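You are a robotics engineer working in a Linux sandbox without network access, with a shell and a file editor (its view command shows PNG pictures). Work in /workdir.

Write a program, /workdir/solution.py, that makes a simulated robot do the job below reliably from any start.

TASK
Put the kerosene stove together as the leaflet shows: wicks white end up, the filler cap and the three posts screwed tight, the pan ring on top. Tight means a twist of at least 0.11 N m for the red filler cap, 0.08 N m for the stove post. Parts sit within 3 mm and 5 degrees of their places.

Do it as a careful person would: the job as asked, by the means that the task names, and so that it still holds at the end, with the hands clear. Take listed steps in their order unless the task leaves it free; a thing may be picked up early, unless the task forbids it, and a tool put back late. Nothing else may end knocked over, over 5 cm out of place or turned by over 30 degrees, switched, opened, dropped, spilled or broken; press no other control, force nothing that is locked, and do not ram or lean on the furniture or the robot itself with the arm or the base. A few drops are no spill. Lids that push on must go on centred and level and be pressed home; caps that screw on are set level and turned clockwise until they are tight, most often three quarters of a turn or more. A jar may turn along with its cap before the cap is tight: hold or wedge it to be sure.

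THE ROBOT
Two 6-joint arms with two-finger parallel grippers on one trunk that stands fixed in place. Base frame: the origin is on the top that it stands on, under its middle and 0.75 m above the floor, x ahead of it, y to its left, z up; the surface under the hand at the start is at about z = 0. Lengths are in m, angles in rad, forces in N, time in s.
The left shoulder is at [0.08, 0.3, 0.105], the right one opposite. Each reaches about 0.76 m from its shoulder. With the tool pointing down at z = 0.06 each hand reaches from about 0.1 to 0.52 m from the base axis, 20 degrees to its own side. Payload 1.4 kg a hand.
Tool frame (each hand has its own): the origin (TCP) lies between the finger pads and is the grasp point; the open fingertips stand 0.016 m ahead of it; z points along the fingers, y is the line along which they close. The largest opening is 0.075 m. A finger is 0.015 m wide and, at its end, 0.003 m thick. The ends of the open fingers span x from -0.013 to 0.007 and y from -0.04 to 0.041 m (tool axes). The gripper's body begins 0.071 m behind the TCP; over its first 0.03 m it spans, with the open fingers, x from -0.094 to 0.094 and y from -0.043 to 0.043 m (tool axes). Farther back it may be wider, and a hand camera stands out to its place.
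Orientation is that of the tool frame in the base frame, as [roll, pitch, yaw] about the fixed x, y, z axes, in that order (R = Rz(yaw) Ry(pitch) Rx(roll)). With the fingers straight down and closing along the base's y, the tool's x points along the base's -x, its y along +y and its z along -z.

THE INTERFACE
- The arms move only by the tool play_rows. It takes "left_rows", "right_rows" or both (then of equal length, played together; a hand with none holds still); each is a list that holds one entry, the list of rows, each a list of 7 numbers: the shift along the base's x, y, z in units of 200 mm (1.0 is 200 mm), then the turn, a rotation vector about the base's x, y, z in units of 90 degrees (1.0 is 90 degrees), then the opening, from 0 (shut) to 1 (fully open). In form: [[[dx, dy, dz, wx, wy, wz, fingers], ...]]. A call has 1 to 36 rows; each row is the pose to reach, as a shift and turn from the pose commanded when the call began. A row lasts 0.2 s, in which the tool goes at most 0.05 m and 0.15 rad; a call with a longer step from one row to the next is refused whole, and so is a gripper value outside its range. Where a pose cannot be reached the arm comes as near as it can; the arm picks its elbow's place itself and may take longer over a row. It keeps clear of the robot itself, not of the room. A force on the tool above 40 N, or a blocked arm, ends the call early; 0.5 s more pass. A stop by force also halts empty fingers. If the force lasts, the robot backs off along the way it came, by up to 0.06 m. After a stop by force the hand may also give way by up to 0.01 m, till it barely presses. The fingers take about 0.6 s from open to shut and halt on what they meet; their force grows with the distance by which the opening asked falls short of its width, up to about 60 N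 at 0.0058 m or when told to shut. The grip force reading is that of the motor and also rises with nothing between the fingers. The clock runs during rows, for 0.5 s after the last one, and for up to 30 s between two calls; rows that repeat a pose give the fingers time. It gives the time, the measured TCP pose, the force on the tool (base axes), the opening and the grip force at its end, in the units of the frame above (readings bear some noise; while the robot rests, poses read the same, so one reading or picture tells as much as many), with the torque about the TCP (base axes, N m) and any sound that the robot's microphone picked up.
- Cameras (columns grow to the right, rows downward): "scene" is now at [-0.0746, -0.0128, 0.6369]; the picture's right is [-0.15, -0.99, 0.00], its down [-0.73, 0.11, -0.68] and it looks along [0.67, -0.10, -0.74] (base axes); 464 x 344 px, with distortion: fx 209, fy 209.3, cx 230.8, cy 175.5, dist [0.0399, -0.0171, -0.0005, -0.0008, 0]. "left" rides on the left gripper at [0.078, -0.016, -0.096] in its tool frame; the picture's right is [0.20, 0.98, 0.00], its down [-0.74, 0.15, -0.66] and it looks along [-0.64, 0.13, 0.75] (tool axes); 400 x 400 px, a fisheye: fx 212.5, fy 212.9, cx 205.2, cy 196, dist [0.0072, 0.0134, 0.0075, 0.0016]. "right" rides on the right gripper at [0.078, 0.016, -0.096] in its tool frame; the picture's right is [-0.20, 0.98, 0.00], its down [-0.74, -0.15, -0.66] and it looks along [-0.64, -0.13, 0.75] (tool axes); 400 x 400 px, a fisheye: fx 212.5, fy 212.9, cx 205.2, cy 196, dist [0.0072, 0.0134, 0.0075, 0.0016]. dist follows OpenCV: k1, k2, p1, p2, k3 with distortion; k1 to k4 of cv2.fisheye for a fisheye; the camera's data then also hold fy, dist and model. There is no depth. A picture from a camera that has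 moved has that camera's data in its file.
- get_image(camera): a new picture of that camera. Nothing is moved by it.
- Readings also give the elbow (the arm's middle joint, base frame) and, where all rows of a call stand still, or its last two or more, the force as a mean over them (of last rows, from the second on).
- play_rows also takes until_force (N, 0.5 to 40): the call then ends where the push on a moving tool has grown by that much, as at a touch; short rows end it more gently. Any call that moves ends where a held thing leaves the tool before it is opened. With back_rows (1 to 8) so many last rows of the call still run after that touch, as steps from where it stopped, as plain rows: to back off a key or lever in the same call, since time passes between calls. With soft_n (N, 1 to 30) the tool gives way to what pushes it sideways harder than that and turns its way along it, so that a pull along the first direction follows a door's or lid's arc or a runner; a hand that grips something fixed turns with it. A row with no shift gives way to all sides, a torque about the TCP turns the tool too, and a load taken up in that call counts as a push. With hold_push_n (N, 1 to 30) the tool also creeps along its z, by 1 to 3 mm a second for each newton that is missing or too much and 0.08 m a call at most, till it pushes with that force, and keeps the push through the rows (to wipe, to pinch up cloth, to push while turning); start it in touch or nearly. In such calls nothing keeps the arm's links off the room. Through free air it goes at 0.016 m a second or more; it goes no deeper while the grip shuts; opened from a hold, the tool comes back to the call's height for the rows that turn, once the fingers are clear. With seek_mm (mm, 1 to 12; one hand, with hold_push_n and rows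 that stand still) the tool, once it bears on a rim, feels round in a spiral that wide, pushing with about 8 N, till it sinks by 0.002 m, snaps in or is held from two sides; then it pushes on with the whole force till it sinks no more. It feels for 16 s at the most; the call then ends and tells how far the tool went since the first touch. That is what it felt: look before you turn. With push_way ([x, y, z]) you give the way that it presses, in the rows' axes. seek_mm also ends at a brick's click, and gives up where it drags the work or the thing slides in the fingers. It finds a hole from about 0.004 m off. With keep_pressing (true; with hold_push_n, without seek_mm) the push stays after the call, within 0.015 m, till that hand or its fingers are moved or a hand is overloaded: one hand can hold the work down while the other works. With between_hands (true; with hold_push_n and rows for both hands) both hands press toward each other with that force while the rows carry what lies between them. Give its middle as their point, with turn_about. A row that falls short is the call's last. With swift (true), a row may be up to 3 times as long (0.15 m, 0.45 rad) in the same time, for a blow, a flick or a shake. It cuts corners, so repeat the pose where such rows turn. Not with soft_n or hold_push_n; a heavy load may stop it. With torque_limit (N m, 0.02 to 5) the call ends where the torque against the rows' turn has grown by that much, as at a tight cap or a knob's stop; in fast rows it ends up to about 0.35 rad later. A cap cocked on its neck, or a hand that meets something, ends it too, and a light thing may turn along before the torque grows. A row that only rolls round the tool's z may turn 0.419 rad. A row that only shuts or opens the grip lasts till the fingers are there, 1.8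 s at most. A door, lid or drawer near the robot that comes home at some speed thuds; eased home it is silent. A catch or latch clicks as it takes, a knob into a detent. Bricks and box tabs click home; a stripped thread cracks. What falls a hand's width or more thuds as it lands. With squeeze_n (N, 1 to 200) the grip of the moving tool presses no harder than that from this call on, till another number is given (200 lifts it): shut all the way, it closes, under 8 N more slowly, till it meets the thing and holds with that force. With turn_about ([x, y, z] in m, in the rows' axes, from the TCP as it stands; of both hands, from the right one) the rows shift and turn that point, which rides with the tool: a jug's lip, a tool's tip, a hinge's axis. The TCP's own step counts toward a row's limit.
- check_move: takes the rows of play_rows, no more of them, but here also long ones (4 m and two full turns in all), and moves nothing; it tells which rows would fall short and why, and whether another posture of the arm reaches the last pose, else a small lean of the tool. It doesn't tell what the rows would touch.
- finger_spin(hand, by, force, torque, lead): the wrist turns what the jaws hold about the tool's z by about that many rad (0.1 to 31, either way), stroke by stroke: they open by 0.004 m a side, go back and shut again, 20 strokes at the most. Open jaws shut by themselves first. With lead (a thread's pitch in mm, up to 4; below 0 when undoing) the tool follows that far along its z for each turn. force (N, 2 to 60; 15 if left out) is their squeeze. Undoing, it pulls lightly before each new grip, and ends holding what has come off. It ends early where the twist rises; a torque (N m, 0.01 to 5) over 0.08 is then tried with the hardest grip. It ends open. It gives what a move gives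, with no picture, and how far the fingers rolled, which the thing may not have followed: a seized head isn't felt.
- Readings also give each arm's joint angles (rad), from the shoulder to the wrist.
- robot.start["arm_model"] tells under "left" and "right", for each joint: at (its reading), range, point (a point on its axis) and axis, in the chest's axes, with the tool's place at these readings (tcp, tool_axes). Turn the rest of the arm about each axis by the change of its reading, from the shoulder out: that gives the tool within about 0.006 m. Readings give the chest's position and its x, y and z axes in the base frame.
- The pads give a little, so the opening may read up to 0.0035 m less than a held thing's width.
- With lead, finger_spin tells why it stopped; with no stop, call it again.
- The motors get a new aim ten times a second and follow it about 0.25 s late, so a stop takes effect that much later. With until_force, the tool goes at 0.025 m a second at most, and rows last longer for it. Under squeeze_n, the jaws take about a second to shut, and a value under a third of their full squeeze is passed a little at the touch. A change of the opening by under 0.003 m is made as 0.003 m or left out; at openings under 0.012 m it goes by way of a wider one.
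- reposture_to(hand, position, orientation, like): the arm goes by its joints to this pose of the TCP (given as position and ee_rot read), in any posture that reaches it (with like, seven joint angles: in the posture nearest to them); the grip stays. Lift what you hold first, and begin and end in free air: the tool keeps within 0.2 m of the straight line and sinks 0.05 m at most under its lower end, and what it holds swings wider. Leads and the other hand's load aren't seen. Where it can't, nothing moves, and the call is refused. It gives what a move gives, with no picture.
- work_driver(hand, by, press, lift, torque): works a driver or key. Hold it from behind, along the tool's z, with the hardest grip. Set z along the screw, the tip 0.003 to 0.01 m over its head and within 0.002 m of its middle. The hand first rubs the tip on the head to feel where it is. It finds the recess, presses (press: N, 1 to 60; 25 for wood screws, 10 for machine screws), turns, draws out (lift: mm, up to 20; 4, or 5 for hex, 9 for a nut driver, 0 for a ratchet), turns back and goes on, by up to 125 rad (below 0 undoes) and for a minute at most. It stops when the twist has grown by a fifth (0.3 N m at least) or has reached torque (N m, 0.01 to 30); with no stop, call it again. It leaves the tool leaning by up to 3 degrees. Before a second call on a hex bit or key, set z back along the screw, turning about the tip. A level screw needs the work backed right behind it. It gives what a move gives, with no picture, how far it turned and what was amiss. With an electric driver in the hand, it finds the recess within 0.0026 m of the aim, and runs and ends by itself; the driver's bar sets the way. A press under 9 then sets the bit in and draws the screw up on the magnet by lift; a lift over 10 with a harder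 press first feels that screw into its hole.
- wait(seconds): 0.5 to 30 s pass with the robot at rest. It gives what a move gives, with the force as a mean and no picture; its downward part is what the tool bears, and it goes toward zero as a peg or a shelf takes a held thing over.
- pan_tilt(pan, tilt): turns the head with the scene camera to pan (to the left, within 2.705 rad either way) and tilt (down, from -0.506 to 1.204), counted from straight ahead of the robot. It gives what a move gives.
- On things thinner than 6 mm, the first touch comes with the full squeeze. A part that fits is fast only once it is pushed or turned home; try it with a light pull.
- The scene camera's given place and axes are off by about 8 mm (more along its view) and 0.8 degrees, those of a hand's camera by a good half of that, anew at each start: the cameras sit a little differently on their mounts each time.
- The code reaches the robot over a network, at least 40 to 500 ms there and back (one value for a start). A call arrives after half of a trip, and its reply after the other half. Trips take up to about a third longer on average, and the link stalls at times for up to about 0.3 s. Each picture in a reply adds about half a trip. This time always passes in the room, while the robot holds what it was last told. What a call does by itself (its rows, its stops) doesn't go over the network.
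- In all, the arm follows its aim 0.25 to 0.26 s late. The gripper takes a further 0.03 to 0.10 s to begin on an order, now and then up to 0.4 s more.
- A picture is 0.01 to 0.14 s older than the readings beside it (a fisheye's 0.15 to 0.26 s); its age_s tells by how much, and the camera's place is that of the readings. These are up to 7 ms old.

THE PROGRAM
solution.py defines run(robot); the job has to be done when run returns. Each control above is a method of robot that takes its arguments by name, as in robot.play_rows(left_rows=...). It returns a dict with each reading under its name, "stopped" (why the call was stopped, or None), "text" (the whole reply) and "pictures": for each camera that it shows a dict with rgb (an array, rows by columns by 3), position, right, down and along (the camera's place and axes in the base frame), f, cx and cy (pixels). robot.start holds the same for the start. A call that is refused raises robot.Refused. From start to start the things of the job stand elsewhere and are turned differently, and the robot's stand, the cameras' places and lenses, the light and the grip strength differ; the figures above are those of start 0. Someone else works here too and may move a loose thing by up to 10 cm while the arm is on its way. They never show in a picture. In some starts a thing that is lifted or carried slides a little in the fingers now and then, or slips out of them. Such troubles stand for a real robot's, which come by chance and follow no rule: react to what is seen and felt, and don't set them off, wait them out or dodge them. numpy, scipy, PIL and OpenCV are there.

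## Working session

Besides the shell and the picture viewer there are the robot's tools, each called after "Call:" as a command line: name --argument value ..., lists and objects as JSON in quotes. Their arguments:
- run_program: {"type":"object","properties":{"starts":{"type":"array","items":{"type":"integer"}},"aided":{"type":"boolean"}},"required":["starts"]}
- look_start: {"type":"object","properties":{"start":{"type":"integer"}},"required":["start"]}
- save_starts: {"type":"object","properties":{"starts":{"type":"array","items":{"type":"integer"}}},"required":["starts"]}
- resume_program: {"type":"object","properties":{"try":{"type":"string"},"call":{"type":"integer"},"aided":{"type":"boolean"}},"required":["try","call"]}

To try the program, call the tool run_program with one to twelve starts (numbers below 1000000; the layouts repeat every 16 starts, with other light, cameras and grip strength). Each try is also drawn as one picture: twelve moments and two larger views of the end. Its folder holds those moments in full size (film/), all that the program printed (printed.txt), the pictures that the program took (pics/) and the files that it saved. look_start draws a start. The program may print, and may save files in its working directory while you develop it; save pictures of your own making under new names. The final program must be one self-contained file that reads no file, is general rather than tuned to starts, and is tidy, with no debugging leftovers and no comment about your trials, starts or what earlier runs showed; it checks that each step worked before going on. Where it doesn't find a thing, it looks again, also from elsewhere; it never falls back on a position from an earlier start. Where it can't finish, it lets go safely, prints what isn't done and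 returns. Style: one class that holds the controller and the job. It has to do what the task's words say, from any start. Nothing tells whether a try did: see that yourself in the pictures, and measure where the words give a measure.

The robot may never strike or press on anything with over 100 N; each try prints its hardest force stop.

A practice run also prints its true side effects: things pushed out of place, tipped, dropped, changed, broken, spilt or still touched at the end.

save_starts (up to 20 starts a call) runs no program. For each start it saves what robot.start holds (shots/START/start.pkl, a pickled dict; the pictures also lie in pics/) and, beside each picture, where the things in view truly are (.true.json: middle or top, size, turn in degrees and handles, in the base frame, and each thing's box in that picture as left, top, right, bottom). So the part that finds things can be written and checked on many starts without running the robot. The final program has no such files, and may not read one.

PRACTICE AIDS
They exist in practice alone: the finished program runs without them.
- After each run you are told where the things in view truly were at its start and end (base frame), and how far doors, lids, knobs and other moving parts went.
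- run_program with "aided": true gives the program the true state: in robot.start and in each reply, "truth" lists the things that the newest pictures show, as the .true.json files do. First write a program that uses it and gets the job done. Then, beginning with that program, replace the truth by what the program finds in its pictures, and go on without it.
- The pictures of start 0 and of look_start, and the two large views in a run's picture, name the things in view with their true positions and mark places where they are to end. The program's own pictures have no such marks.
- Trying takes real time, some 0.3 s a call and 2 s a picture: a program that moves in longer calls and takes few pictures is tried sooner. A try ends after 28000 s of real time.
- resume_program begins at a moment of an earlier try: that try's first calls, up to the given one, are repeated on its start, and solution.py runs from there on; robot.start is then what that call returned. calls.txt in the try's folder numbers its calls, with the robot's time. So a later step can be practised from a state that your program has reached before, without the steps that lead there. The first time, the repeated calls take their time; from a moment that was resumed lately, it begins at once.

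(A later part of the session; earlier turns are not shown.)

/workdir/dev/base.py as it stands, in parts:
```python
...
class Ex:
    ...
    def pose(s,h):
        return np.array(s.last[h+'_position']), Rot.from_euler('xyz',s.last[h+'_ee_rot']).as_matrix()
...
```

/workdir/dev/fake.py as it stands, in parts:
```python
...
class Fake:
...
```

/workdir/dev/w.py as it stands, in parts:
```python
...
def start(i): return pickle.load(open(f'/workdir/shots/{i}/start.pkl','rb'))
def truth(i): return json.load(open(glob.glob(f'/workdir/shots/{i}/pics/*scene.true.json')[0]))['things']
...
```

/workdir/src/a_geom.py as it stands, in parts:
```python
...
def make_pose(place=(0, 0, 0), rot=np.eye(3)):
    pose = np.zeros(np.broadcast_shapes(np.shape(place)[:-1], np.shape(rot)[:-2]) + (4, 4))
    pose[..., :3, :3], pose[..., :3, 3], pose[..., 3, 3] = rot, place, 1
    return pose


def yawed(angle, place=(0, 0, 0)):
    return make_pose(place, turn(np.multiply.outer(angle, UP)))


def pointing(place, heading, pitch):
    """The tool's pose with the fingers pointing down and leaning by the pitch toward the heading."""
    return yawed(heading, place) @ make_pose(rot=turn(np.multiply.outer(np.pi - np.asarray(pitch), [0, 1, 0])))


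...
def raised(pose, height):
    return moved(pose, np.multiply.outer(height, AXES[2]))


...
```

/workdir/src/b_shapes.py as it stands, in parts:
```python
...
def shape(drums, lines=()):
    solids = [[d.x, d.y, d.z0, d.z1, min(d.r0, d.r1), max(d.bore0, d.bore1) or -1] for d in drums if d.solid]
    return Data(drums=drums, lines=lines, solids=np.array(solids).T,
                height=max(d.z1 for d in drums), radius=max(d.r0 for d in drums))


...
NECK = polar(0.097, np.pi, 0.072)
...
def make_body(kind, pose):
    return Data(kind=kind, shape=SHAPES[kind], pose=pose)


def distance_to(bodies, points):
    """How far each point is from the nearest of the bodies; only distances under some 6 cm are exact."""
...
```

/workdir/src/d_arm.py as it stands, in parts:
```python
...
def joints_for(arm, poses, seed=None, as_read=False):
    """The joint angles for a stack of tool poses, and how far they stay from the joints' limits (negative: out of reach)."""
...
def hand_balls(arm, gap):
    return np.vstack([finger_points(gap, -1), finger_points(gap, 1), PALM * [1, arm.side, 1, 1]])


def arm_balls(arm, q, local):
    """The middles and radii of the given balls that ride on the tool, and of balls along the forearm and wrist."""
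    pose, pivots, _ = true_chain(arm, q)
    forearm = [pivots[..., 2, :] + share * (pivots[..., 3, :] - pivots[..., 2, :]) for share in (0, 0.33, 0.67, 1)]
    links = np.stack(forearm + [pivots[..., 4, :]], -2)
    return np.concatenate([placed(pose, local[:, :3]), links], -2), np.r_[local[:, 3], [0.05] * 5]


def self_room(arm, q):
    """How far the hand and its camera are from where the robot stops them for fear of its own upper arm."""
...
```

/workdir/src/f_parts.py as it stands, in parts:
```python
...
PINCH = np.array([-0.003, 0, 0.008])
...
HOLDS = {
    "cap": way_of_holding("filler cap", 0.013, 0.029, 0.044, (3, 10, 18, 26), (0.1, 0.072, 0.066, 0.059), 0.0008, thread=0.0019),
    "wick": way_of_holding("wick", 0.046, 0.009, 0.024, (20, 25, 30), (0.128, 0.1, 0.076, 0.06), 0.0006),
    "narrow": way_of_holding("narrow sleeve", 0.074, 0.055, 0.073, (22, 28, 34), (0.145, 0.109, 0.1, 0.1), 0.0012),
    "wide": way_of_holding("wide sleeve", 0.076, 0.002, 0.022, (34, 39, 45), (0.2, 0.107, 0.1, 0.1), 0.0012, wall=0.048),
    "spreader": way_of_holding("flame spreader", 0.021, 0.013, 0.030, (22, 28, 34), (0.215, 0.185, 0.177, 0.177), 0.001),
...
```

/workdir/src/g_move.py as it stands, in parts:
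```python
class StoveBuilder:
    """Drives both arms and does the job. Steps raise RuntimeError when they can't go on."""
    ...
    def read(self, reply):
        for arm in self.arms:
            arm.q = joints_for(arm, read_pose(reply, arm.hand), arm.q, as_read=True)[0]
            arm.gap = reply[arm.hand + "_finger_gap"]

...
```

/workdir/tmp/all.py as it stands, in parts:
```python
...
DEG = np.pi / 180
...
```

```bash
cd /workdir && cat src/g_*.py src/h_*.py src/i_*.py
```

```text
class StoveBuilder:
    """Drives both arms and does the job. Steps raise RuntimeError when they can't go on."""

    def __init__(self, robot):
        self.robot = robot
        self.arms = [make_arm(robot.start, hand) for hand in ("left", "right")]
        self.chance = np.random.default_rng(0)
        self.tank = None
        self.loose = []
        self.fitted = []

    # Moving the arms

    def other(self, arm):
        return self.arms[arm is self.arms[0]]

    def read(self, reply):
        for arm in self.arms:
            arm.q = joints_for(arm, read_pose(reply, arm.hand), arm.q, as_read=True)[0]
            arm.gap = reply[arm.hand + "_finger_gap"]

    def play(self, arm, aims, **options):
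        """Sets the fingers, then sends joint aims as rows and takes over the readings; tells whether all rows ran."""
        if arm.opening != arm.ordered:
            aims, arm.ordered = np.vstack([arm.aim, aims]), arm.opening
        for i in range(0, len(aims), 36):
            moves = move_between(chain(arm, arm.aim)[0], chain(arm, aims[i:i + 36])[0]) / np.repeat([0.2, np.pi / 2], 3)
            rows = np.c_[moves, np.full(len(moves), arm.opening / FULL_GAP)]
            reply = self.robot.play_rows(**{arm.hand + "_rows": [rows.tolist()]}, **options)
            self.read(reply)
            if any("out of reach" in key for key in reply):
                reply = self.robot.reposture_to(hand=arm.hand, position=reply[arm.hand + "_position"], orientation=reply[arm.hand + "_ee_rot"])
                arm.aim, arm.caution = arm.q, arm.caution + 0.01
                self.read(reply)
                return False
            if reply["stopped"]:
                arm.aim = arm.q
                return False
            arm.aim = aims[i:i + 36][-1]
        return True

    def follow(self, arm, path, pace, free=True, **options):
        """Moves along a dense path of joint angles, easing in and out and leading each joint by its friction."""
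        steps = move_between(chain(arm, path[:-1])[0], chain(arm, path[1:])[0])
        effort = np.maximum(np.linalg.norm(steps[:, :3], axis=1) / 0.025, np.linalg.norm(steps[:, 3:], axis=1) / 0.075)
        reached = np.r_[0, np.cumsum(effort + 1e-9)]
        rows = np.arange(int(reached[-1] / pace + 4.6)) + 0.5
        done = np.r_[0, np.cumsum(np.minimum(1, np.minimum(rows / 3, rows[::-1] / 4)))]
        path = np.stack([np.interp(done / done[-1] * reached[-1], reached, angle) for angle in path.T], 1)
        speed = np.diff(path, axis=0)
        way = np.tanh(speed / (0.1 * np.abs(speed).max(1, keepdims=True) + 1e-9))
        aims = np.vstack([path[1:] + FRICTION * way, [path[-1] + FRICTION * way[-1]] * 2, path[-1]]) + arm.droop
        if not self.play(arm, np.vstack([(arm.aim + aims[0]) / 2, aims]), **options):
            return False
        slid = free & (np.abs(way[-2:].mean(0)) > 0.9) & (np.abs(path[-1] - path[0]) > 0.04)
        arm.droop += 0.4 * slid * np.clip(path[-1] - arm.q, -0.04, 0.04)
        return True

    def trace(self, arm, poses, pace, **options):
        path, margin = joints_for(arm, poses, arm.q)
        if margin[1:].min() < -0.02:
            raise RuntimeError(f"the {arm.hand} hand can't reach its goal")
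        return self.follow(arm, path, pace, **options)

    def glide(self, arm, goal, pace=0.5, **options):
        """Moves the tool in a straight line."""
        now = tool_pose(arm)
        return self.trace(arm, moved(now, np.outer(np.linspace(0, 1, 12), move_between(now, goal))), pace, **options)

    def settle(self, arm, goal, point, tolerance, radius=0.0):
        """Brings a point of the tool over its goal by short kicks that break single joints loose."""
        weight = np.r_[1, 1, 0.15, 0.01 + 0.3 * radius, 0.01 + 0.3 * radius, 0.003 + 0.7 * radius]
        choices = np.array(list(np.ndindex((2,) * 6)))[1:]
        for kicks in range(10):
            now, pivots, axes = true_chain(arm, arm.q)
            miss = weight * move_between(now @ make_pose(point), goal @ make_pose(point))
            if np.linalg.norm(miss) < tolerance * (1 + 0.08 * kicks):
                return
            slopes = weight[:, None] * jacobian(placed(now, point), pivots, axes) * choices[:, None]
            back = slopes.transpose(0, 2, 1)
            steps = np.linalg.solve(back @ slopes + 0.015 ** 2 * AXES, back @ miss[:, None])[..., 0]
            left = miss - (slopes @ steps[..., None])[..., 0]
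            risk = (left ** 2).sum(1) + ((slopes * (KICK_SCATTER + 0.3 * np.abs(steps[:, None]))) ** 2).sum((1, 2))
            step = np.clip(steps[risk.argmin()], -0.03, 0.03) * choices[risk.argmin()]
            way, before = np.sign(step), arm.q
            side = ((way > 0) * 1, np.arange(6))
            kick = way * (FRICTION + arm.stiction[side]) + step + np.clip(step, -0.008, 0.008)
            if not self.play(arm, before + arm.droop + np.array([kick, step])):
                return
            short = np.clip(way * (step - (arm.q - before)), -0.005, 0.005)
            stuck = (way != 0) & (way * (arm.q - before) < 0.0007)
            arm.stiction[side] = np.clip(arm.stiction[side] + 0.7 * short + 0.002 * stuck, 0, STICTION + 0.015)

    def set_fingers(self, arm, opening, **options):
        arm.opening = min(opening, FULL_GAP)
        self.play(arm, arm.aim[None], **options)

    # Keeping clear

    def world(self):
        return [self.tank] + self.fitted + self.loose

    def balls(self, arm, gap):
        """Balls that stand for the hand and for what it holds, in the tool frame."""
        local = hand_balls(arm, gap)
        if arm.held:
            points = skin(arm.held.kind)
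            local = np.vstack([local, np.c_[placed(arm.grip, points[:, :3]), points[:, 3]]])
        return local

    def room(self, arm, q, local, ignore=None):
        """For a stack of joint angles, the distance from the arm to the nearest thing."""
        middles, radii = arm_balls(arm, q, local)
        points = middles.reshape(-1, 3)
        gaps = np.minimum(distance_to([body for body in self.world() if body is not ignore], points),
                          points[:, 2] - BOARD_LEVEL + 0.02 * (ignore is not None))
        return np.minimum((gaps.reshape(middles.shape[:-1]) - radii).min(-1), self_room(arm, q) + 0.002 - arm.caution)

    def elbow_room(self, arm, q, local, other_q):
        """The same, counting the other arm at its given joint angles too."""
        other = self.other(arm)
        middles, radii = arm_balls(arm, q, local)
        far_middles, far_radii = arm_balls(other, other_q, self.balls(other, other.gap))
        gaps = (cdist(middles.reshape(-1, 3), far_middles[::2]) - far_radii[::2]).min(1) - 0.02
        return np.minimum((gaps.reshape(middles.shape[:-1]) - radii).min(-1), self.room(arm, q, local))

    def travel(self, arm, goal):
        """Goes to a tool pose along a curve that is bent until it keeps clear of everything."""
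        end, margin = joints_for(arm, goal)
        if margin < 0:
            raise RuntimeError(f"the {arm.hand} hand can't reach its goal")
        local, other_q = self.balls(arm, max(arm.gap, arm.opening)), self.other(arm).q
        t = np.linspace(0, 1, 25)[:, None]
        line = arm.q + t * (end - arm.q)
        swell = np.c_[3 * t * (1 - t) ** 2, 3 * t ** 2 * (1 - t)]
        ends = self.elbow_room(arm, line[[0, -1]], local, other_q)
        rise = 0.04 * min(1, np.abs(end - arm.q).max())
        wanted = np.minimum(0.028, np.minimum(ends[0] + 2 * rise * t[:, 0], ends[1] + 2 * rise * (1 - t[:, 0])))
        bulges, width = np.zeros((1, 2, 6)), np.array([0.5, 0.5, 0.6, 0.5, 0.2, 0.2])
        for attempt in range(30):
            paths = line + swell @ bulges
            lack = np.maximum(wanted - self.elbow_room(arm, paths, local, other_q), 0)
            beyond = np.maximum(np.maximum(arm.limits[0] + 0.02 - paths, paths - arm.limits[1] + 0.02), 0)[:, 2:-2].sum((1, 2))
            best = (1e4 * (lack ** 2).sum(1) + 100 * beyond + 0.2 * (bulges ** 2).sum((1, 2))).argmin()
            if lack[best].max() < 0.004 + 0.0004 * attempt and beyond[best] == 0:
                break
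            bulges = bulges[best] + self.chance.normal(size=(30, 2, 6)) * width * np.linspace(0, 1, 30)[:, None, None]
        else:
            raise RuntimeError(f"the {arm.hand} hand finds no clear way")
        if not self.follow(arm, paths[best], 1.5):
            raise RuntimeError(f"the {arm.hand} hand was stopped on its way")

    def bearing(self, arm, place):
        way = place - arm.pivots[0]
        return np.arctan2(way[..., 1], way[..., 0])

    def posture(self, arm, heading, reach, height, pitch, swing=0.0, roll=0.0):
        """A tool pose given round the arm's base; the last three angles are in degrees, mirrored for the right arm."""
        place = arm.pivots[0] * [1, 1, 0] + polar(reach, heading, height)
        return pointing(place, heading + arm.side * swing * DEG, pitch * DEG) @ yawed(arm.side * roll * DEG)

    def park(self, arm):
        goal = self.posture(arm, 0.0, 0.26, 0.25, 30)
        if np.abs(move_between(tool_pose(arm), goal)).max() > 0.05:
            self.travel(arm, goal)

    def make_way(self, arm, poses):
        """Parks the other arm if it is near any of the poses that this one is about to take."""
        q, local = joints_for(arm, poses)[0], self.balls(arm, FULL_GAP)
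        if (self.elbow_room(arm, q, local, self.other(arm).q) < np.minimum(self.room(arm, q, local), 0.03)).any():
            self.park(self.other(arm))

    # Looking

    def look(self, arm):
        """A picture from a hand's camera, with both hands masked."""
        view = make_view(self.robot.get_image(camera=arm.hand)["pictures"][arm.hand])
        view.pose, view.arm, view.q = eye_pose(arm), arm, arm.q
        for each in self.arms:
            for corners in hand_pieces(each):
                cover(view, corners)
        return view

    def learn_arms(self):
        """Finds the tank, then measures each arm's errors from pictures of it; returns those pictures."""
        self.tank = find_tank(make_view(self.robot.start["pictures"]["scene"]))
        for arm in self.arms:
            now = tool_pose(arm)
            self.glide(arm, pointing(spot(now) + 0.1 * UP, self.bearing(arm, spot(now)), 25 * DEG), 0.7)
        if self.tank is None:
            raise RuntimeError("the tank isn't in sight")
        views = []
        for arm in self.arms:
            arm.opening = FULL_GAP
            for aside, *posture in LOOKOUTS:
                heading = self.bearing(arm, spot(self.tank.pose)) + arm.side * aside * DEG
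                self.travel(arm, self.posture(arm, heading, *posture))
                view = self.look(arm)
                views.append(view)
                if register(view, [self.tank], [], (4 if arm.sightings else 9) * DEG):
                    arm.sightings.append((arm.q, view.pose, view.doubt))
                    calibrate(arm)
            if len(arm.sightings) < 4:
                raise RuntimeError(f"the {arm.hand} camera doesn't make out the tank")
        for view in views:
            view.pose = eye_pose(view.arm, view.q)
        return views

    def add_loose(self, bodies):
        self.loose += bodies
        self.loose += [make_body("rack", raised(body.pose, -RACK_LEVEL)) for body in bodies if body.kind == "wick"]

    def survey(self, views):
        for kind in ("ring", "shield", "wide", "narrow", "spreader", "post", "cap", "wick"):
            self.add_loose(find_parts(kind, sum(step[0] == kind for step in STEPS), views, self.world()))

    def look_round(self, place):
        """Yields more and more pictures of the board, first from where a place is seen best."""
        posts = [(arm, self.posture(arm, arm.side * aside * DEG, *rest)) for arm in self.arms for aside, *rest in SEARCH_POSTS]
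        posts.sort(key=lambda post: np.linalg.norm((placed(post[1], np.array([-0.06, 0, 0.1])) - place)[:2]))
        views = []
        for arm, pose in posts[:14]:
            if not arm.held and self.room(arm, joints_for(arm, pose)[0], hand_balls(arm, FULL_GAP)) > 0.02:
                arm.opening = FULL_GAP
                self.make_way(arm, pose[None])
                self.travel(arm, pose)
                views.append(self.look(arm))
                yield views

    def look_for(self, kind, place):
        """Searches the board for a part that isn't where it was."""
        for views in self.look_round(place):
            found = find_parts(kind, 1, views, self.world()) if len(views) in (3, 5, 8, 11) else []
            if found:
                return self.add_loose(found)
        raise RuntimeError(f"no {HOLDS[kind].name} is to be found")

    def watch(self, arm, focus, other_q):
        """Brings the free hand's camera to where it sees a spot from the side, across the other camera's coming view."""
        turns, backs, ups, pitches = grid((AXES[0], 60, 15), (AXES[1], 0.045, 0.03), (AXES[2], 0.06, 0.03), (AXES[3], 15, 10))[:, :4].T
        headings = self.bearing(arm, focus) + turns * DEG
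        poses = pointing(focus + polar(-0.12 - backs, headings, 0.08 + ups), headings, (35 + pitches) * DEG)
        poses = np.concatenate([tool_pose(arm)[None], poses])
        q, margin = joints_for(arm, poses)
        eyes = eye_pose(arm, q)
        sight = focus - spot(eyes)
        local = (sight[:, None] @ poses[:, :3, :3])[:, 0]
        crossing = np.abs(np.cross(unit(sight * [1, 1, 0]), unit((focus - spot(eye_pose(self.other(arm), other_q[0]))) * [1, 1, 0]))[:, 2])
        score = (crossing - 6 * np.linalg.norm(sight, axis=1) + np.minimum(0.5 * unit(-sight)[:, 2], 0.3)
                 - 0.1 * np.maximum(np.abs(np.arctan2(-local[:, 0], local[:, 2]) / DEG - 16) - 9, 0)
                 - 0.1 * np.maximum(np.abs(np.arctan2(local[:, 1], local[:, 2]) / DEG) - 25, 0) - 10 * np.maximum(0.15 - margin, 0))
        score[0] += 0.3
        best = np.argsort(-score)[:150]
        local = self.balls(arm, FULL_GAP)
        score = score[best] - 100 * np.maximum(0.02 - np.min([self.elbow_room(arm, q[best], local, each) for each in other_q], 0), 0)
        round_focus = focus + polar(0.012, np.arange(8) * np.pi / 4, 0.003)
        score -= [2 * hidden(round_focus, eye, self.world()).mean() for eye in spot(eyes[best])]
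        if best[score.argmax()] > 0:
            arm.opening = FULL_GAP
            self.travel(arm, poses[best[score.argmax()]])

    def see_stove(self, arm):
        """A picture from a hand whose camera's pose is corrected by the stove's outline."""
        view = self.look(arm)
        world = self.world() + [each.held for each in self.arms if each.held]
        view.sure = register(view, [self.tank] + [body for body in self.fitted if body.kind == "post"], world, 1.5 * DEG)
        if not view.sure:
            view.pose = eye_pose(arm)
        return view

    def grip_spread(self, arm):
        """The covariance of a held part's pose: it slides and swings between the fingers more easily than across them."""
        tool, hold = tool_pose(arm), HOLDS[arm.held.kind]
        lever = spot(arm.held.pose) - placed(tool, PINCH)
        shifts = np.pad(tool[:3, :3].T, ((0, 0), (0, 3))) * [[0.0018], [0.0012], [0.0018]]
        swings = np.c_[np.cross(tool[:3, :3].T, lever), tool[:3, :3].T] * [[0.006 + 0.2 * hold.wall], [0.02], [0.006 + 0.2 * hold.wall]]
        return shifts.T @ shifts + swings.T @ swings

    def find_held(self, arm, before, behind):
        """Measures the hand and its part beside the stove, with both hands' cameras.

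        The part's edges are those that its own hand's camera had before too, and that the other didn't have behind it.
        """
        body = arm.held
        body.pose = tool_pose(arm) @ arm.grip
        own, side = self.see_stove(arm), self.see_stove(self.other(arm))
        arm.bias = own.pose @ inverse(eye_pose(arm)) @ arm.bias
        own.grain = own.grain * (0.35 + 0.65 * shared_edges(own, before))
        side.grain = side.grain * (1 - 0.8 * shared_edges(side, behind))
        body.pose = tool_pose(arm) @ arm.grip
        track(body, [own, side], self.world(), self.grip_spread(arm))
        arm.grip = inverse(tool_pose(arm)) @ body.pose
        return own, side

    # Handling parts

    def ease(self, arm, poses, heights, gap, ignore=None):
        """How well the hand can take each of the poses and come down to it: clear of things and of its joints' limits."""
        q, margin = joints_for(arm, raised(poses[..., None, :, :], np.array(heights)))
        room = np.full(margin.shape, -1.0)
        room[margin > 0] = self.room(arm, q[margin > 0], hand_balls(arm, gap), ignore)
        score = np.minimum(room / 0.015, 1) + 3 * np.minimum(room / 0.004 - 1, 0) + np.minimum(margin, 0.3) + 20 * np.minimum(margin - 0.08, 0)
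        return (score - 0.1 * q[..., 5] ** 2).min(-1)

    def plan(self, arm, body, site):
        """The best way for an arm to take a part and to put it at its site: the grip, and how both are turned."""
        hold = HOLDS[body.kind]
        turns = yawed(np.arange(0, 2 * np.pi - 0.01, SYMMETRY.get(body.kind, 10 * DEG)))
        sites = site @ (turns if body.kind == "ring" else yawed(np.arange(36) * 10 * DEG))
        if body.kind == "ring":
            spots = [(polar(0.058, FINS[0], hold.height), FINS[0] + flip) for flip in (0, np.pi)]
        else:
            spots = [([0, side * hold.wall, hold.height], 0.0) for side in ((-1, 1) if hold.wall else (0,))]
        options = []
        for pitch in hold.pitches:
            for place, heading in spots:
                grip = pointing(place, heading, pitch) @ make_pose(-PINCH)
                taking = self.ease(arm, body.pose @ turns @ grip, (0, 0.04), hold.opening, body)
                putting = self.ease(arm, self.tank.pose @ sites @ grip, (hold.rest, hold.entry + 0.01, hold.over), hold.width + 0.008, body)
                sweep = 0
                if hold.thread:
                    turning = self.ease(arm, self.tank.pose @ sites @ grip, (hold.seat, hold.rest), hold.width + 0.012, body)
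                    wide, short = [np.min([np.roll(turning, k) for k in range(-n, n + 1)], 0) for n in (6, 3)]
                    putting, sweep = np.minimum(putting, np.maximum(wide, short - 0.8)), (wide > short - 0.8) * 60 + 60
                best = putting.argmax()
                options.append(Data(score=min(taking.max(), putting[best]) + 0.2 * (taking.max() + putting[best]), arm=arm, body=body, grip=grip,
                                    turn=turns[taking.argmax()], site=sites[best], sweep=np.broadcast_to(sweep, len(sites))[best] * DEG))
        return max(options, key=lambda option: option.score)

    def pick(self, plan):
        """Takes a loose part and lifts it; tells whether it was there and is in the hand."""
        arm, body, hold = plan.arm, plan.body, HOLDS[plan.body.kind]
        body.pose = body.pose @ plan.turn
        arm.opening = hold.opening
        self.make_way(arm, (body.pose @ plan.grip)[None])
        self.travel(arm, raised(body.pose @ plan.grip, 0.04))
        view = self.look(arm)
        track(body, [view], self.world(), spread(0.0018, 0.001, rise=0.0005, yaw=0.03 * (body.kind in SYMMETRY)))
        there = certainty(body, [view], self.world()) > 0.3
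        self.loose = [other for other in self.loose if other is not body]
        if not there:
            return False
        goal = body.pose @ plan.grip
        self.glide(arm, raised(goal, 0.002), 0.5)
        self.settle(arm, goal, PINCH, 0.0018)
        self.set_fingers(arm, 0.0, squeeze_n=hold.squeeze)
        slip = move_between(inverse(plan.grip), inverse(tool_pose(arm)) @ body.pose)
        arm.held, arm.grip = body, moved(inverse(plan.grip), slip * [1, 0, 1, 0, 1, 0])
        self.glide(arm, raised(tool_pose(arm), 0.045), 0.6)
        return abs(arm.gap - hold.width) < 0.004

    def goal(self, arm, site, level):
        """The tool's pose that brings the held part's foot to a level over its site."""
        return self.tank.pose @ raised(site, level) @ inverse(arm.grip)

    def dip(self, arm, q, depth):
        """The joint angles that lower the part by the shoulder alone, which keeps it in line better than all joints do."""
        pose, pivots, axes = true_chain(arm, q)
        return q - AXES[1] * depth / jacobian(spot(pose @ arm.grip), pivots, axes)[2, 1]

    def line_up(self, arm, site, backdrops):
        """Brings the held part to where a dip takes it into its guide."""
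        hold = HOLDS[arm.held.kind]
        for _ in range(4):
            self.find_held(arm, *backdrops)
            height = np.clip(within(self.tank.pose, spot(arm.held.pose))[2] - hold.entry, 0.005, 0.011)
            goal = tool_pose(arm, self.dip(arm, joints_for(arm, self.goal(arm, site, hold.entry), arm.q)[0], -height))
            miss = np.linalg.norm(move_between(arm.held.pose, goal @ arm.grip) * [1, 1, 0.5, 0.05, 0.05, 0.02])
            if miss > 0.006:
                self.glide(arm, goal, 0.3)
            self.settle(arm, goal, spot(arm.grip), hold.play, 0.09 * (arm.held.kind == "ring"))
            if miss < 0.002 + hold.play:
                return

    def put(self, plan):
        """Brings the held part to its site and lowers it onto its guide; tells whether it went on."""
        arm, body, site, hold = plan.arm, plan.body, plan.site, HOLDS[plan.body.kind]
        stops = joints_for(arm, np.array([self.goal(arm, site, level) for level in (hold.entry, hold.over)]))[0]
        self.watch(self.other(arm), placed(self.tank.pose, spot(site) + hold.entry * UP), stops)
        behind = self.look(self.other(arm))
        self.travel(arm, self.goal(arm, site, hold.over))
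        before = self.look(arm)
        if hold.over > hold.entry + 0.04:
            body.pose = tool_pose(arm) @ arm.grip
            track(body, [before], self.world(), self.grip_spread(arm))
            arm.grip = inverse(tool_pose(arm)) @ body.pose
        for attempt in range(4):
            aside = moved(site, np.r_[polar(0.0008 * (attempt > 1), 2.1 * attempt), 0, 0, 0])
            self.glide(arm, self.goal(arm, aside, hold.entry + 0.011), 0.5)
            self.line_up(arm, aside, (before, behind))
            height = within(self.tank.pose, spot(tool_pose(arm) @ arm.grip))[2] - hold.entry
            self.follow(arm, np.array([arm.q, self.dip(arm, arm.q, height + 0.006)]), 0.15, free=False)
            self.glide(arm, self.goal(arm, aside, hold.rest - 0.003), 0.3, free=False)
            self.find_held(arm, before, behind)
            miss = move_between(raised(site, hold.entry), inverse(self.tank.pose) @ body.pose)
            if miss[2] < -0.4 * min(hold.entry - hold.rest, 0.015) and np.hypot(*miss[:2]) < 0.004:
                return True
        return False

    def let_go(self, arm):
        self.set_fingers(arm, HOLDS[arm.held.kind].width + 0.012)
        arm.held = None
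        self.glide(arm, raised(tool_pose(arm), 0.04), 0.6)
        arm.bias = np.eye(4)

    def stroke(self, plan, start, end, levels, pace, **options):
        """Swings the hand round a screwed part's axis, between two angles from the middle of its sweep."""
        sites = plan.site @ yawed(np.linspace(start, end, 16))
        return self.trace(plan.arm, self.goal(plan.arm, sites, np.linspace(*levels, 16)), pace, free=False, **options)
```

```bash
cd /workdir && cat dev/harness.py dev/w.py dev/fake.py dev/lg.sh /tmp/t.py; echo ------; cat dev/x2.py
```

```text
# ---- dev harness (not part of the solution) ----
import pickle, time, os, glob, traceback
np.set_printoptions(precision=4, suppress=True, linewidth=170, legacy='1.25')
LOG = []
def say(*a):
    with open('log.txt', 'a') as f: print('[%d]' % Spy.count, *a, file=f)
class Spy:
    count = 0
    def __init__(s, robot): s.robot = robot; s.start = robot.start; s.Refused = robot.Refused; s.last = robot.start; s.truth = robot.start.get('truth')
    def __getattr__(s, name):
        def call(**kw):
            o = getattr(s.robot, name)(**kw); Spy.count += 1
            LOG.append((Spy.count, name, kw, dict(o)))
            if 'left_position' in o: s.last = o
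            if o.get('truth'): s.truth = o['truth']
            odd = {k: o[k] for k in o if k not in s.start and k not in ('taken', 'truth') and 'joints allow' not in k and 'mean force' not in k or k == 'stopped' and o[k]}
            if odd: say('  !!', name, odd)
            return o
        return call
def checkpoint(b, name):
    pickle.dump((Spy.count, {k: v for k, v in b.__dict__.items() if k != 'robot'}), open(f'cp_{name}.pkl', 'wb')); say('checkpoint', name)
def restore(robot, path):
    b = StoveBuilder.__new__(StoveBuilder); Spy.count, d = pickle.load(open(path, 'rb')); b.__dict__.update(d); b.robot = robot
    for body in b.world() + [a.held for a in b.arms if a.held]: body.shape = SHAPES[body.kind]
    return b
def watch(name, after=None):
    f = getattr(StoveBuilder, name)
    def g(self, *a, **k):
        n, t = Spy.count, time.process_time(); r = f(self, *a, **k)
        say(name, 'calls', Spy.count - n, 'cpu %.1f' % (time.process_time() - t), after(self, r, *a, **k) if after else ''); return r
    setattr(StoveBuilder, name, g)
def mm(m): return (np.r_[m[:3] * 1000, m[3:] / DEG]).round(1)
def run(robot):
    spy = Spy(robot); t = time.time()
    try: experiment(spy)
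    except Exception: say(traceback.format_exc()); print(traceback.format_exc()[-600:])
    finally:
        pickle.dump((robot.start, LOG), open('log.pkl', 'wb')); print('calls', Spy.count, 'pics', sum(l[1] == 'get_image' for l in LOG), 'real', round(time.time() - t), 'cpu', round(time.process_time()))
NAMES = {'wick tube':'wick','wide pierced sleeve':'wide','narrow pierced sleeve':'narrow','black pan ring':'ring','heat shield':'shield','flame spreader':'spreader','red filler cap':'cap','stove post':'post'}
def START(): return int(os.getcwd().split('start')[-1].split('_')[0].split('/')[0])
def known_layout(b):
    B = lambda k, x, y, z=0.: make_body(k, b.tank.pose @ make_pose([x - .32, y, z]))
    b.loose = [B('cap', .365, .185), B('narrow', .255, -.245), B('wide', .27, -.355), B('shield', .385, .32), B('spreader', .23, -.165), B('ring', .44, -.275)] + [B('post', .487, y) for y in (.08, 0, -.08)] + [B('wick', .26, .17 + .042 * i, .027) for i in range(6)] + [B('rack', .26, .17 + .042 * i) for i in range(6)]
def part(b, kind): return [x for x in b.loose if x.kind == kind][0]
def tell(b, name):
    T = [t for t in b.robot.truth or [] if NAMES.get(t['name'], 'tank') == name and t['name'] in list(NAMES) + ['stove tank']]
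    say('   truth', name, [{k: v for k, v in t.items() if k not in ('name', 'size', 'box')} for t in T if np.hypot(t['centre'][0] - .32, t['centre'][1]) < .16])
VIEWS = []
def keep_views(b, tag, views, bodies):
    import copy
    VIEWS.append((Spy.count, tag, [Data(**{k: (v.astype(np.uint8) if k == 'rgb' else v) for k, v in w.__dict__.items() if k not in ('smooth', 'grain', 'arm')}) for w in views], copy.deepcopy(bodies), copy.deepcopy(b.world())))
    pickle.dump(VIEWS, open('views.pkl', 'wb'))
def standard_watches():
    watch('travel', lambda b, r, arm, goal: (arm.hand, mm(move_between(goal, tool_pose(arm))), 't', b.robot.last['time_s']))
    watch('glide', lambda b, r, arm, goal, *a: (arm.hand, mm(move_between(goal, tool_pose(arm))), (arm.droop*1000).round(0)))
    watch('settle', lambda b, r, arm, goal, point, tol: (round(r*1000,2), mm(move_between(goal@make_pose(point), tool_pose(arm)@make_pose(point)))))
    watch('set_fingers', lambda b, r, arm, *a, **k: (arm.hand, 'gap', arm.gap, b.robot.last[arm.hand + '_grasp_force']))
    watch('plan_grip', lambda b, r, arm, body, seat: (body.kind, 'score %.2f' % b.score, 'pitch %.0f' % (np.arccos(-r[0][2, 2]) / DEG), spot(r[0]), 'az', (yaw_of(body.pose @ r[0] @ yawed(np.pi)) / DEG).round(), (yaw_of(r[1] @ r[0] @ yawed(np.pi)) / DEG).round()))
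    watch('locate', lambda b, r, body, view: (body.kind, r, body.matched, body.visible, within(b.tank.pose, spot(body.pose)) + [.32, 0, 0], keep_views(b, 'locate', [view], [body])))
    watch('find_held', lambda b, r, arm: (arm.held.kind, arm.held.matched, arm.held.visible, [(v.matched, v.visible) for v in r], 'in tank frame', mm(move_between(np.eye(4), inverse(b.tank.pose) @ arm.held.pose)), 'sd', mm(np.sqrt(np.diag(arm.held.doubt))), 'pinch', mm(np.r_[within(arm.grip, PINCH), 0, 0, 0])[:3], 'cam', [mm(move_between(eye_pose(v.arm), v.pose)) for v in r], keep_views(b, 'held', r, [arm.held, b.tank])))
import pickle,glob,time,sys,json,os
open('/workdir/tmp/all.py','w').write(''.join(open(_f).read() for _f in sorted(glob.glob('/workdir/src/[a-z]_*.py')))); exec(compile(open('/workdir/tmp/all.py').read(),'/workdir/tmp/all.py','exec'))
sys.path.insert(0,'/workdir/dev'); from mont import mont; from zoom import zoom
np.set_printoptions(precision=4,suppress=True,linewidth=170,legacy='1.25')
def start(i): return pickle.load(open(f'/workdir/shots/{i}/start.pkl','rb'))
def truth(i): return json.load(open(glob.glob(f'/workdir/shots/{i}/pics/*scene.true.json')[0]))['things']
def draw(v,bodies,world=None,box=None,s=3,gamma=.65,spacing=3,mask=True,size=None):
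    H,W=v.rgb.shape[:2]; x0,y0,x1,y1=[int(a) for a in (box or (0,0,W,H))]; x0=max(x0,0);y0=max(y0,0)
    if size: s=size/(x1-x0)
    z=zoom(v.rgb.astype(np.uint8),x0,y0,x1,y1,s,gamma,0); C=[(255,0,255),(0,255,255),(255,255,0),(255,0,0),(0,80,255)]
    for i,b in enumerate(bodies):
        P=shown(b,v,world or bodies,spacing)[0]
        if not len(P): continue
        for u,w in project(v,P[in_sight(v,P)] if mask else P): cv2.circle(z,(int((u-x0+.5)*s*16-8),int((w-y0+.5)*s*16-8)),13,C[i%5],-1,cv2.LINE_AA,4)
    return z
def around(v,p,r=50):
    u,w=project(v,np.array(p)); u=int(np.clip(u,r,v.rgb.shape[1]-r)); w=int(np.clip(w,r,v.rgb.shape[0]-r)); return (u-r,w-r,u+r,w+r)

def lastrun(k=-1): return sorted(glob.glob('/workdir/runs/*'),key=lambda p:(int(os.path.basename(p).split('_')[0]),os.path.getmtime(p)))[k]
def mm(m): return (np.r_[m[:3] * 1000, m[3:] / DEG]).round(1)
def show(ims,cols=3,labels=None): mont(ims,'/workdir/tmp/a.png',cols,labels=labels)
def load(run): return pickle.load(open(f'/workdir/runs/{run}/views.pkl','rb'))
def revive(v):
    w=make_view(dict(rgb=v.rgb,right=v.pose[:3,0],down=v.pose[:3,1],along=v.pose[:3,2],position=spot(v.pose),f=v.focal[0],fy=v.focal[1],cx=v.centre[0],cy=v.centre[1],dist=v.dist,model='fisheye' if v.fisheye else ''))
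    w.free=v.free.copy(); return w
NAMES = {'wick tube':'wick','wide pierced sleeve':'wide','narrow pierced sleeve':'narrow','black pan ring':'ring','heat shield':'shield','flame spreader':'spreader','red filler cap':'cap','stove post':'post','stove tank':'tank'}
def builder(run,cp='learnt'):
    b=StoveBuilder.__new__(StoveBuilder); n,d=pickle.load(open(f'/workdir/runs/{run}/cp_{cp}.pkl','rb')); b.__dict__.update(d); return b
def all_views(run,upto=1e9,since=0):
    """every hand picture of a run as (call, view), posed by the calibrated arms"""
    b=builder(run); st,LOG=pickle.load(open(f'/workdir/runs/{run}/log.pkl','rb')); out=[]
    for a in b.arms: a.q=a.rest
    for n,name,kw,o in LOG:
        if n>upto: break
        if 'left_position' in o:
            for a in b.arms: a.q=joints_for(a,read_pose(o,a.hand),a.q,as_read=True)[0]; a.gap=o[a.hand+'_finger_gap']
        if name=='get_image' and kw['camera']!='scene' and n>=since:
            b.robot=Data(get_image=lambda camera:o); v=b.look(b.arms[kw['camera']=='right']); v.truth=o.get('truth'); v.tool=[tool_pose(a) for a in b.arms]; out.append((n,v))
    return b,st,out
def true_bodies(b,things):
    T=[t for t in things if t['name']=='stove tank'][0]; base=b.tank.pose@make_pose([-T['centre'][0],-T['centre'][1],-.009])
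    return [make_body(NAMES[t['name']],base@yawed((t['yaw']+90)*DEG,[*t['centre'][:2],t['foot_top_z'][0]])) for t in things if t['name'] in NAMES and t['name']!='stove tank']
def scatter(series,xr,yr,title='',size=260,step=(10,5),line=False):
    im=np.full((size,size,3),255,np.uint8); X=lambda x:int((x-xr[0])/(xr[1]-xr[0])*size); Y=lambda y:int(size-(y-yr[0])/(yr[1]-yr[0])*size)
    for x in np.arange(np.ceil(xr[0]/step[0])*step[0],xr[1],step[0]): cv2.line(im,(X(x),0),(X(x),size),(120,)*3 if abs(x)<1e-9 else (225,)*3)
    for y in np.arange(np.ceil(yr[0]/step[1])*step[1],yr[1],step[1]): cv2.line(im,(0,Y(y)),(size,Y(y)),(120,)*3 if abs(y)<1e-9 else (225,)*3)
    for s,c in zip(series,[(200,0,0),(0,0,220),(0,150,0),(200,120,0),(150,0,150),(0,150,150)]):
        for x,y in s: cv2.circle(im,(X(x),Y(y)),2,c,-1)
    cv2.putText(im,title,(25,12),0,.4,(0,0,0)); cv2.rectangle(im,(0,0),(size-1,size-1),(0,0,0)); return im
# a kinematic stand-in robot, to catch plain errors before a real try
class Fake:
    class Refused(Exception): pass
    def __init__(s,st): s.start=st; s.o=dict(st); s.pose={h:read_pose(st,h) for h in('left','right')}; s.n=0; s.rows=0
    def play_rows(s,**kw):
        s.n+=1
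        for h in s.pose:
            if h+'_rows' in kw:
                r=np.array(kw[h+'_rows'][0]); P=moved(s.pose[h],r[:,:6]*np.repeat([.2,np.pi/2],3)); d=move_between(np.concatenate([s.pose[h][None],P[:-1]]),P); s.rows+=len(r)
                assert len(r)<=36 and np.linalg.norm(d[:,:3],axis=1).max()<.05 and np.linalg.norm(d[:,3:],axis=1).max()<.15,d
                s.pose[h]=P[-1]; s.o[h+'_position']=spot(P[-1]); s.o[h+'_ee_rot']=Rotation.from_matrix(P[-1][:3,:3]).as_euler('xyz'); s.o[h+'_finger_gap']=r[-1,6]*.075
        return dict(s.o)
    def get_image(s,camera): return {'pictures':s.start['pictures'],'stopped':None}
#!/bin/sh
# lg.sh RUN [from line] [width]: a compact log
sed -n "${2:-1},\$p" runs/$1/log.txt | sed -E "s/array//g; s/ cpu [0-9.]+//; s/[][(),']//g; s/ +/ /g; s/ None//; s/centre: //g; s/foot_top_z: /ft /g; s/calls /c/" | cut -c1-${3:-200}
exec(open('/workdir/dev/w.py').read()); exec(open('/workdir/dev/fake.py').read())
for n in [int(a) for a in sys.argv[1:]]:
    b=StoveBuilder(Fake(start(n))); T=truth(n); tk=[t for t in T if t['name']=='stove tank'][0]['centre']; b.tank=make_body('tank',make_pose([*tk[:2],.009]))
    B = lambda k, x, y, z=0.: make_body(k, b.tank.pose @ make_pose([x - .32, y, z]))
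    b.add_loose([B('cap', .365, .185), B('narrow', .255, -.245), B('wide', .27, -.355), B('shield', .385, .32), B('spreader', .23, -.165), B('ring', .44, -.275)] + [B('post', .487, y) for y in (.08, 0, -.08)] + [B('wick', .26, .17 + .042 * i, .027) for i in range(6)])
    print('layout',n,tk)
    for kind,p in STEPS:
        t=time.time(); site=make_pose(p*[1,1,0]); P=max([b.plan(a,x,site) for a in b.arms for x in b.loose if x.kind==kind],key=lambda p:p.score); x=P.body
        az=lambda T:round(yaw_of(T@yawed(np.pi))/DEG)
        print('  %-8s %-5s %5.2f pitch %2.0f az %4d -> %4d sweep %3.0f'%(kind,P.arm.hand,P.score,np.arccos(-P.grip[2,2])/DEG,az(x.pose@P.turn@P.grip),az(P.site@P.grip),P.sweep/DEG),spot(x.pose)[:2].round(2),'%.1fs'%(time.time()-t))
        b.loose=[y for y in b.loose if y is not x]; x.pose=b.tank.pose@raised(P.site,HOLDS[kind].seat); b.fitted.append(x)
------
def stroke(b, arm, axis, angle, sink=0.0, pace=1.0):
    now = tool_pose(arm); s = np.linspace(0, 1, 16)
    return b.trace(arm, raised(yawed(s * angle, axis) @ make_pose(-axis) @ now, -sink * s), pace)
def sense(b, arm, tag):
    o = b.robot.last; say('  ', tag, 'lag', ((arm.aim - arm.q - arm.droop) * 1000).round(), 'F', o[arm.hand + '_ft_force'], 'M', o[arm.hand + '_moment'], 'gap', arm.gap, 'grip', o[arm.hand + '_grasp_force'], 'part', mm(move_between(np.eye(4), inverse(b.tank.pose) @ tool_pose(arm) @ arm.grip)), o.get('sound', ''))
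def experiment(robot):
    standard_watches(); n = START()
    b = StoveBuilder(robot); b.learn_arms(); known_layout(b); L, R = b.arms
    checkpoint(b, 'learnt')
    def seat_of(kind, p=(0, 0, 0)): return b.tank.pose @ make_pose([p[0], p[1], HOLDS[kind].seat])
    def put(arm, kind, p=(0, 0, 0), tol=.001, off=(0, 0, 0), deep=.003, release=True):
        body = part(b, kind); grip, seat = b.plan_grip(arm, body, seat_of(kind, p))
        b.pick(arm, body, grip); b.line_up(arm, moved(seat, [*off, 0, 0, 0]), tol); sense(b, arm, 'lined')
        b.dip(arm, .010); sense(b, arm, 'dipped')
        b.glide(arm, raised(moved(seat, [*off, 0, 0, 0]), -deep) @ inverse(arm.grip), .3); sense(b, arm, 'down')
        keep_views(b, 'down', [b.look(a) for a in b.arms], [body]); tell(b, kind)
        if release:
            b.let_go(arm); body.pose = seat; b.fitted.append(body); keep_views(b, 'after', [b.look(b.other(arm))], [body]); tell(b, kind)
        return body, seat
    def screw(arm, kind, p, count):
        body, seat = put(arm, kind, p, .0007, deep=-.003, release=False); checkpoint(b, kind + 'on'); axis = spot(seat); hold = HOLDS[kind]
        b.park(b.other(arm)); start = seat @ inverse(arm.grip)
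        for k in range(count):
            stroke(b, arm, axis, -(30 if k == 0 else 60) * DEG); sense(b, arm, f'turned {k}')
            robot.get_image(camera=arm.hand); tell(b, kind); tell(b, 'tank')
            b.set_fingers(arm, hold.width + .012); s = np.linspace(0, 1, 16)
            b.trace(arm, yawed((s * 60 - 30) * DEG, axis) @ make_pose(-axis) @ raised(start, .002)); b.set_fingers(arm, 0, squeeze_n=15); sense(b, arm, 'gripped')
        b.let_go(arm)
    if n == 2:
        for k, off in enumerate([(0, 0, 0), (.0008, 0, 0), (0, .0014, 0), (-.002, 0, 0), (0, -.0028, 0)]):
            put(L, 'wick', WICK_HOLES[[0, 5, 1, 4, 2][k]], .0005, off, deep=0)
    if n == 3:
        put(R, 'narrow'); put(R, 'wide'); put(R, 'spreader'); b.park(R); put(L, 'shield')
    if n == 5: screw(L, 'cap', NECK, 10)
    if n == 6: screw(L, 'post', STUDS[1], 14)
```

```bash
cd /workdir && python3 /tmp/t.py 1 && cp /tmp/t.py dev/t_plan.py
```

```text
layout 1 [0.32, 0.0, 0.064]
  cap      left  -3.35 pitch 26 az   20 ->    0 sweep  60 [0.36 0.18] 0.3s
  wick     left   1.48 pitch 20 az   10 ->  -60 sweep   0 [0.26 0.34] 1.2s
  wick     left   1.39 pitch 25 az   20 ->    0 sweep   0 [0.26 0.38] 1.0s
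  wick     right  1.46 pitch 25 az   70 ->   60 sweep   0 [0.26 0.17] 0.8s
  wick     right  1.45 pitch 30 az   70 ->   60 sweep   0 [0.26 0.21] 0.6s
  wick     left   1.37 pitch 20 az    0 ->    0 sweep   0 [0.26 0.3 ] 0.4s
  wick     left   1.48 pitch 20 az  -10 ->  -60 sweep   0 [0.26 0.25] 0.2s
  narrow   right  1.81 pitch 34 az    0 ->   50 sweep   0 [ 0.26 -0.24] 0.2s
  wide     right  1.43 pitch 34 az  -10 ->   60 sweep   0 [ 0.27 -0.36] 0.4s
  spreader left   1.61 pitch 34 az  -70 ->  -50 sweep   0 [ 0.23 -0.16] 0.2s
  post     left   0.82 pitch 35 az  -60 ->  -40 sweep  60 [0.49 0.  ] 1.1s
  post     left   1.37 pitch 42 az  -60 ->  -50 sweep 120 [0.49 0.08] 0.7s
  post     right  1.37 pitch 42 az   60 ->   50 sweep 120 [ 0.49 -0.08] 0.4s
  shield   left  -0.31 pitch 42 az   10 ->  -40 sweep   0 [0.38 0.32] 0.5s
  ring     right  1.60 pitch 40 az   60 ->   60 sweep   0 [ 0.44 -0.28] 0.2s
```

View /workdir/start0/pics/000_scene.png

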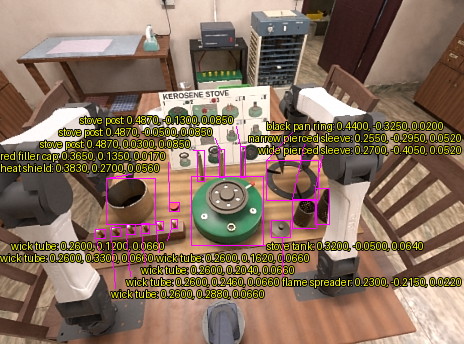

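```bash
cd /workdir && cat dev/x3.py; ls runs; ls runs/009*; head -c 1500 runs/009*/log.txt
```

```text
def experiment(robot):
    b = StoveBuilder(robot); arm = b.arms[1]; now = read_pose(robot.start, 'right'); out = []
    for pitch in (10, 25, 40, 52):
        for az in (0, -35, 35, -70, 70):
            for z in (.025, .085, .15, .22):
                P = np.array([b.posture(arm, 0., r, z, pitch, az) for r in np.linspace(.31, .10, 36)])
                m = move_between(now, P) / np.repeat([.2, np.pi / 2], 3)
                try: o = robot.robot.check_move(right_rows=[np.c_[m, np.ones(36)].tolist()])
                except robot.Refused as e: o = str(e)
                out.append((pitch, az, z, P, o))
    pickle.dump(out, open('cm.pkl', 'wb'))
002_start1
003_start1
004_start2
004_start3
004_start5
005_start2
006_start2
007_start2
008_start2
008_start3
008_start5
008_start6
009_start1
calls.txt
cm.pkl
film
film.png
log.pkl
pics
printed.txt
solution.pyhead: cannot open 'runs/009*/log.txt' for reading: No such file or directory
```

```bash
cd /workdir && cat > /tmp/c.py <<'E'
exec(open('/workdir/dev/w.py').read()); exec(open('/workdir/dev/fake.py').read())
for n in (1,11,0,12):
    b=StoveBuilder(Fake(start(n))); T=truth(n); tk=[t for t in T if t['name']=='stove tank'][0]['centre']; b.tank=make_body('tank',make_pose([*tk[:2],.009]))
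    print('layout',n,tk)
    hold=HOLDS['cap']; site=make_pose(NECK*[1,1,0]); H=np.arange(-120,121,20)
    print('            ',' '.join('%9d'%h for h in H))
    for arm in b.arms[:1]:
      for pitch in (0,10,20,26,35,45):
        grip=pointing([0,0,.013],0,pitch*DEG)@make_pose(-PINCH)
        P=b.tank.pose@raised(site,.06)@yawed(H*DEG)@grip
        q,m=joints_for(arm,P); loc=hand_balls(arm,.039); mid,rad=arm_balls(arm,q,loc)
        g=(distance_to([b.tank],mid.reshape(-1,3)).reshape(mid.shape[:-1])-rad)
        tr=(np.hypot(mid[...,0],mid[...,1])-rad).min(1)
        print(arm.hand,'pitch %2d'%pitch,' '.join('%3.0f/%2.0f/%2.0f'%(x*1000,np.clip(mm_*100,-9,99),np.clip(t*1000,-9,99)) for x,mm_,t in zip(g.min(1),m,np.minimum(tr,self_room(arm,q)))))
E
python3 /tmp/c.py
```

```text
layout 1 [0.32, 0.0, 0.064]
                  -120      -100       -80       -60       -40       -20         0        20        40        60        80       100       120
left pitch  0   2/29/99  -1/27/99  -2/26/99  -3/26/99  -5/27/99  -6/28/99  -3/29/99  -6/31/99  -5/33/99  -3/ 5/99  -2/-9/99  -1/-9/99   2/-9/99
left pitch 10  -1/40/99  -2/45/99  -0/48/99  -3/49/99  -3/48/99  -2/44/99   4/40/98  -2/34/99  -3/27/99  -3/-4/99  -0/-9/99  -2/-9/99  -1/-9/99
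left pitch 20  -5/51/99  -4/62/99   0/69/99  -4/71/99  -4/68/99   2/61/86   6/49/82   2/35/99  -4/20/99  -4/-9/99   0/-9/99  -4/-9/99  -5/-9/99
left pitch 26  -6/56/99  -4/72/99   0/82/99  -2/85/99  -1/81/99   5/70/80   6/54/74   5/34/99  -1/15/99  -2/-9/99   0/-9/99  -4/-9/99  -6/-9/99
left pitch 35  -5/65/99  -4/88/99   1/91/99   1/89/99   1/92/99   5/85/72   6/61/65   5/32/96   1/ 3/99   1/-9/99   1/-9/94  -4/-9/77  -5/-9/72
left pitch 45  -6/73/99  -4/85/99   1/73/99   1/69/99   1/74/99   4/88/68   6/67/59   4/27/75   1/-9/88   1/-9/93   1/-9/59  -4/-9/33  -6/-9/24
layout 11 [0.27, 0.0, 0.064]
                  -120      -100       -80       -60       -40       -20         0        20        40        60        80       100       120
left pitch  0   2/31/88  -1/30/96  -2/29/99  -3/29/99  -5/30/85  -6/31/67  -3/32/67  -6/34/86  -5/28/99  -3/-9/99  -2/-9/99  -1/-9/99   2/-9/99
left pitch 10  -1/44/99  -2/48/99  -0/50/99  -3/50/99  -3/48/78  -2/44/51   4/39/49  -2/33/74  -3/18/99  -3/-9/99  -0/-9/99  -2/-9/99  -1/-9/99
left pitch 20  -5/56/99  -4/66/99   0/71/99  -4/71/99  -4/66/75   2/57/39   6/44/33   2/30/65  -4/ 7/96  -4/-9/99   0/-9/99  -4/-9/99  -5/-9/99
left pitch 26  -6/63/99  -4/77/99   0/84/99  -2/84/99  -1/77/74   5/64/34   6/47/26   5/28/61  -1/-0/82  -2/-9/89   0/-9/99  -4/-9/99  -6/-9/99
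left pitch 35  -5/74/99  -4/89/99   1/83/99   1/83/99   1/89/74   5/75/29   6/50/17   5/22/58   1/-9/63   1/-9/79   1/-9/90  -4/-9/82  -5/-9/82
left pitch 45  -6/83/99  -4/73/99   1/64/94   1/64/95   1/72/60   4/84/26   6/50/12   4/11/35   1/-9/47   1/-9/62   1/-9/62  -4/-9/47  -6/-9/46
layout 0 [0.32, -0.05, 0.064]
                  -120      -100       -80       -60       -40       -20         0        20        40        60        80       100       120
left pitch  0   2/20/99  -1/18/99  -2/16/99  -3/16/99  -5/17/99  -6/19/99  -2/22/99  -6/25/99  -5/27/99  -3/-3/99  -2/-9/99  -1/-9/99   2/-9/99
left pitch 10  -1/35/99  -2/39/99  -0/42/99  -3/42/99  -3/41/99  -2/37/99   4/32/99  -2/26/99  -3/20/99  -3/-9/99  -0/-9/99  -2/-9/99  -1/-9/99
left pitch 20  -5/49/99  -4/60/99   0/67/99  -4/68/99  -4/64/99   2/55/85   6/42/99   2/26/99  -4/10/99  -4/-9/99   0/-9/99  -4/-9/99  -5/-9/99
left pitch 26  -6/57/99  -4/72/99   0/82/99  -2/83/99  -1/78/95   5/65/78   6/47/94   5/25/99  -1/ 3/99  -2/-9/99   0/-9/99  -4/-9/87  -6/-9/84
left pitch 35  -5/68/99  -4/91/99   1/99/99   1/99/99   1/99/89   5/81/69   6/54/87   5/22/90   1/-8/91   1/-9/94   1/-9/56  -4/-9/23  -5/-9/ 8
left pitch 45  -6/81/99  -4/98/99   1/87/99   1/84/99   1/91/86   4/90/62   6/60/69   4/16/71   1/-9/73   1/-9/53  -3/-9/27  -4/-9/-9  -6/-9/-9
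layout 12 [0.32, 0.05, 0.064]
                  -120      -100       -80       -60       -40       -20         0        20        40        60        80       100       120
left pitch  0   2/34/99  -1/33/99  -2/32/99  -3/32/95  -5/32/99  -6/33/99  -3/34/99  -6/35/99  -5/35/99  -3/15/99  -2/-9/99  -1/-9/99   2/-9/99
left pitch 10  -1/42/99  -2/47/99  -0/50/99  -3/52/99  -3/51/99  -2/48/99   4/44/99  -2/38/99  -3/32/99  -3/ 4/99  -0/-9/99  -2/-9/99  -1/-9/99
left pitch 20  -5/49/99  -4/61/99   0/68/99  -4/71/96  -4/70/99   2/63/99   6/53/86   2/40/94  -4/27/99  -4/-7/99   0/-9/99  -4/-9/99  -5/-9/99
left pitch 26  -6/53/99  -4/68/99   0/79/98  -2/84/91  -1/81/99   5/72/99   6/58/79   5/40/87  -1/21/99  -2/-9/99   0/-9/99  -4/-9/99  -6/-9/99
left pitch 35  -5/57/99  -4/80/99   1/79/89   1/75/79   1/77/99   5/85/99   6/65/70   5/39/78   1/ 9/99   1/-9/99   1/-9/99  -4/-9/88  -5/-9/83
left pitch 45  -6/60/99  -4/77/99   1/63/82   1/57/71   1/60/93   4/71/97   6/72/65   4/35/73   1/-7/92   1/-9/99   1/-9/81  -4/-9/65  -6/-9/57
```

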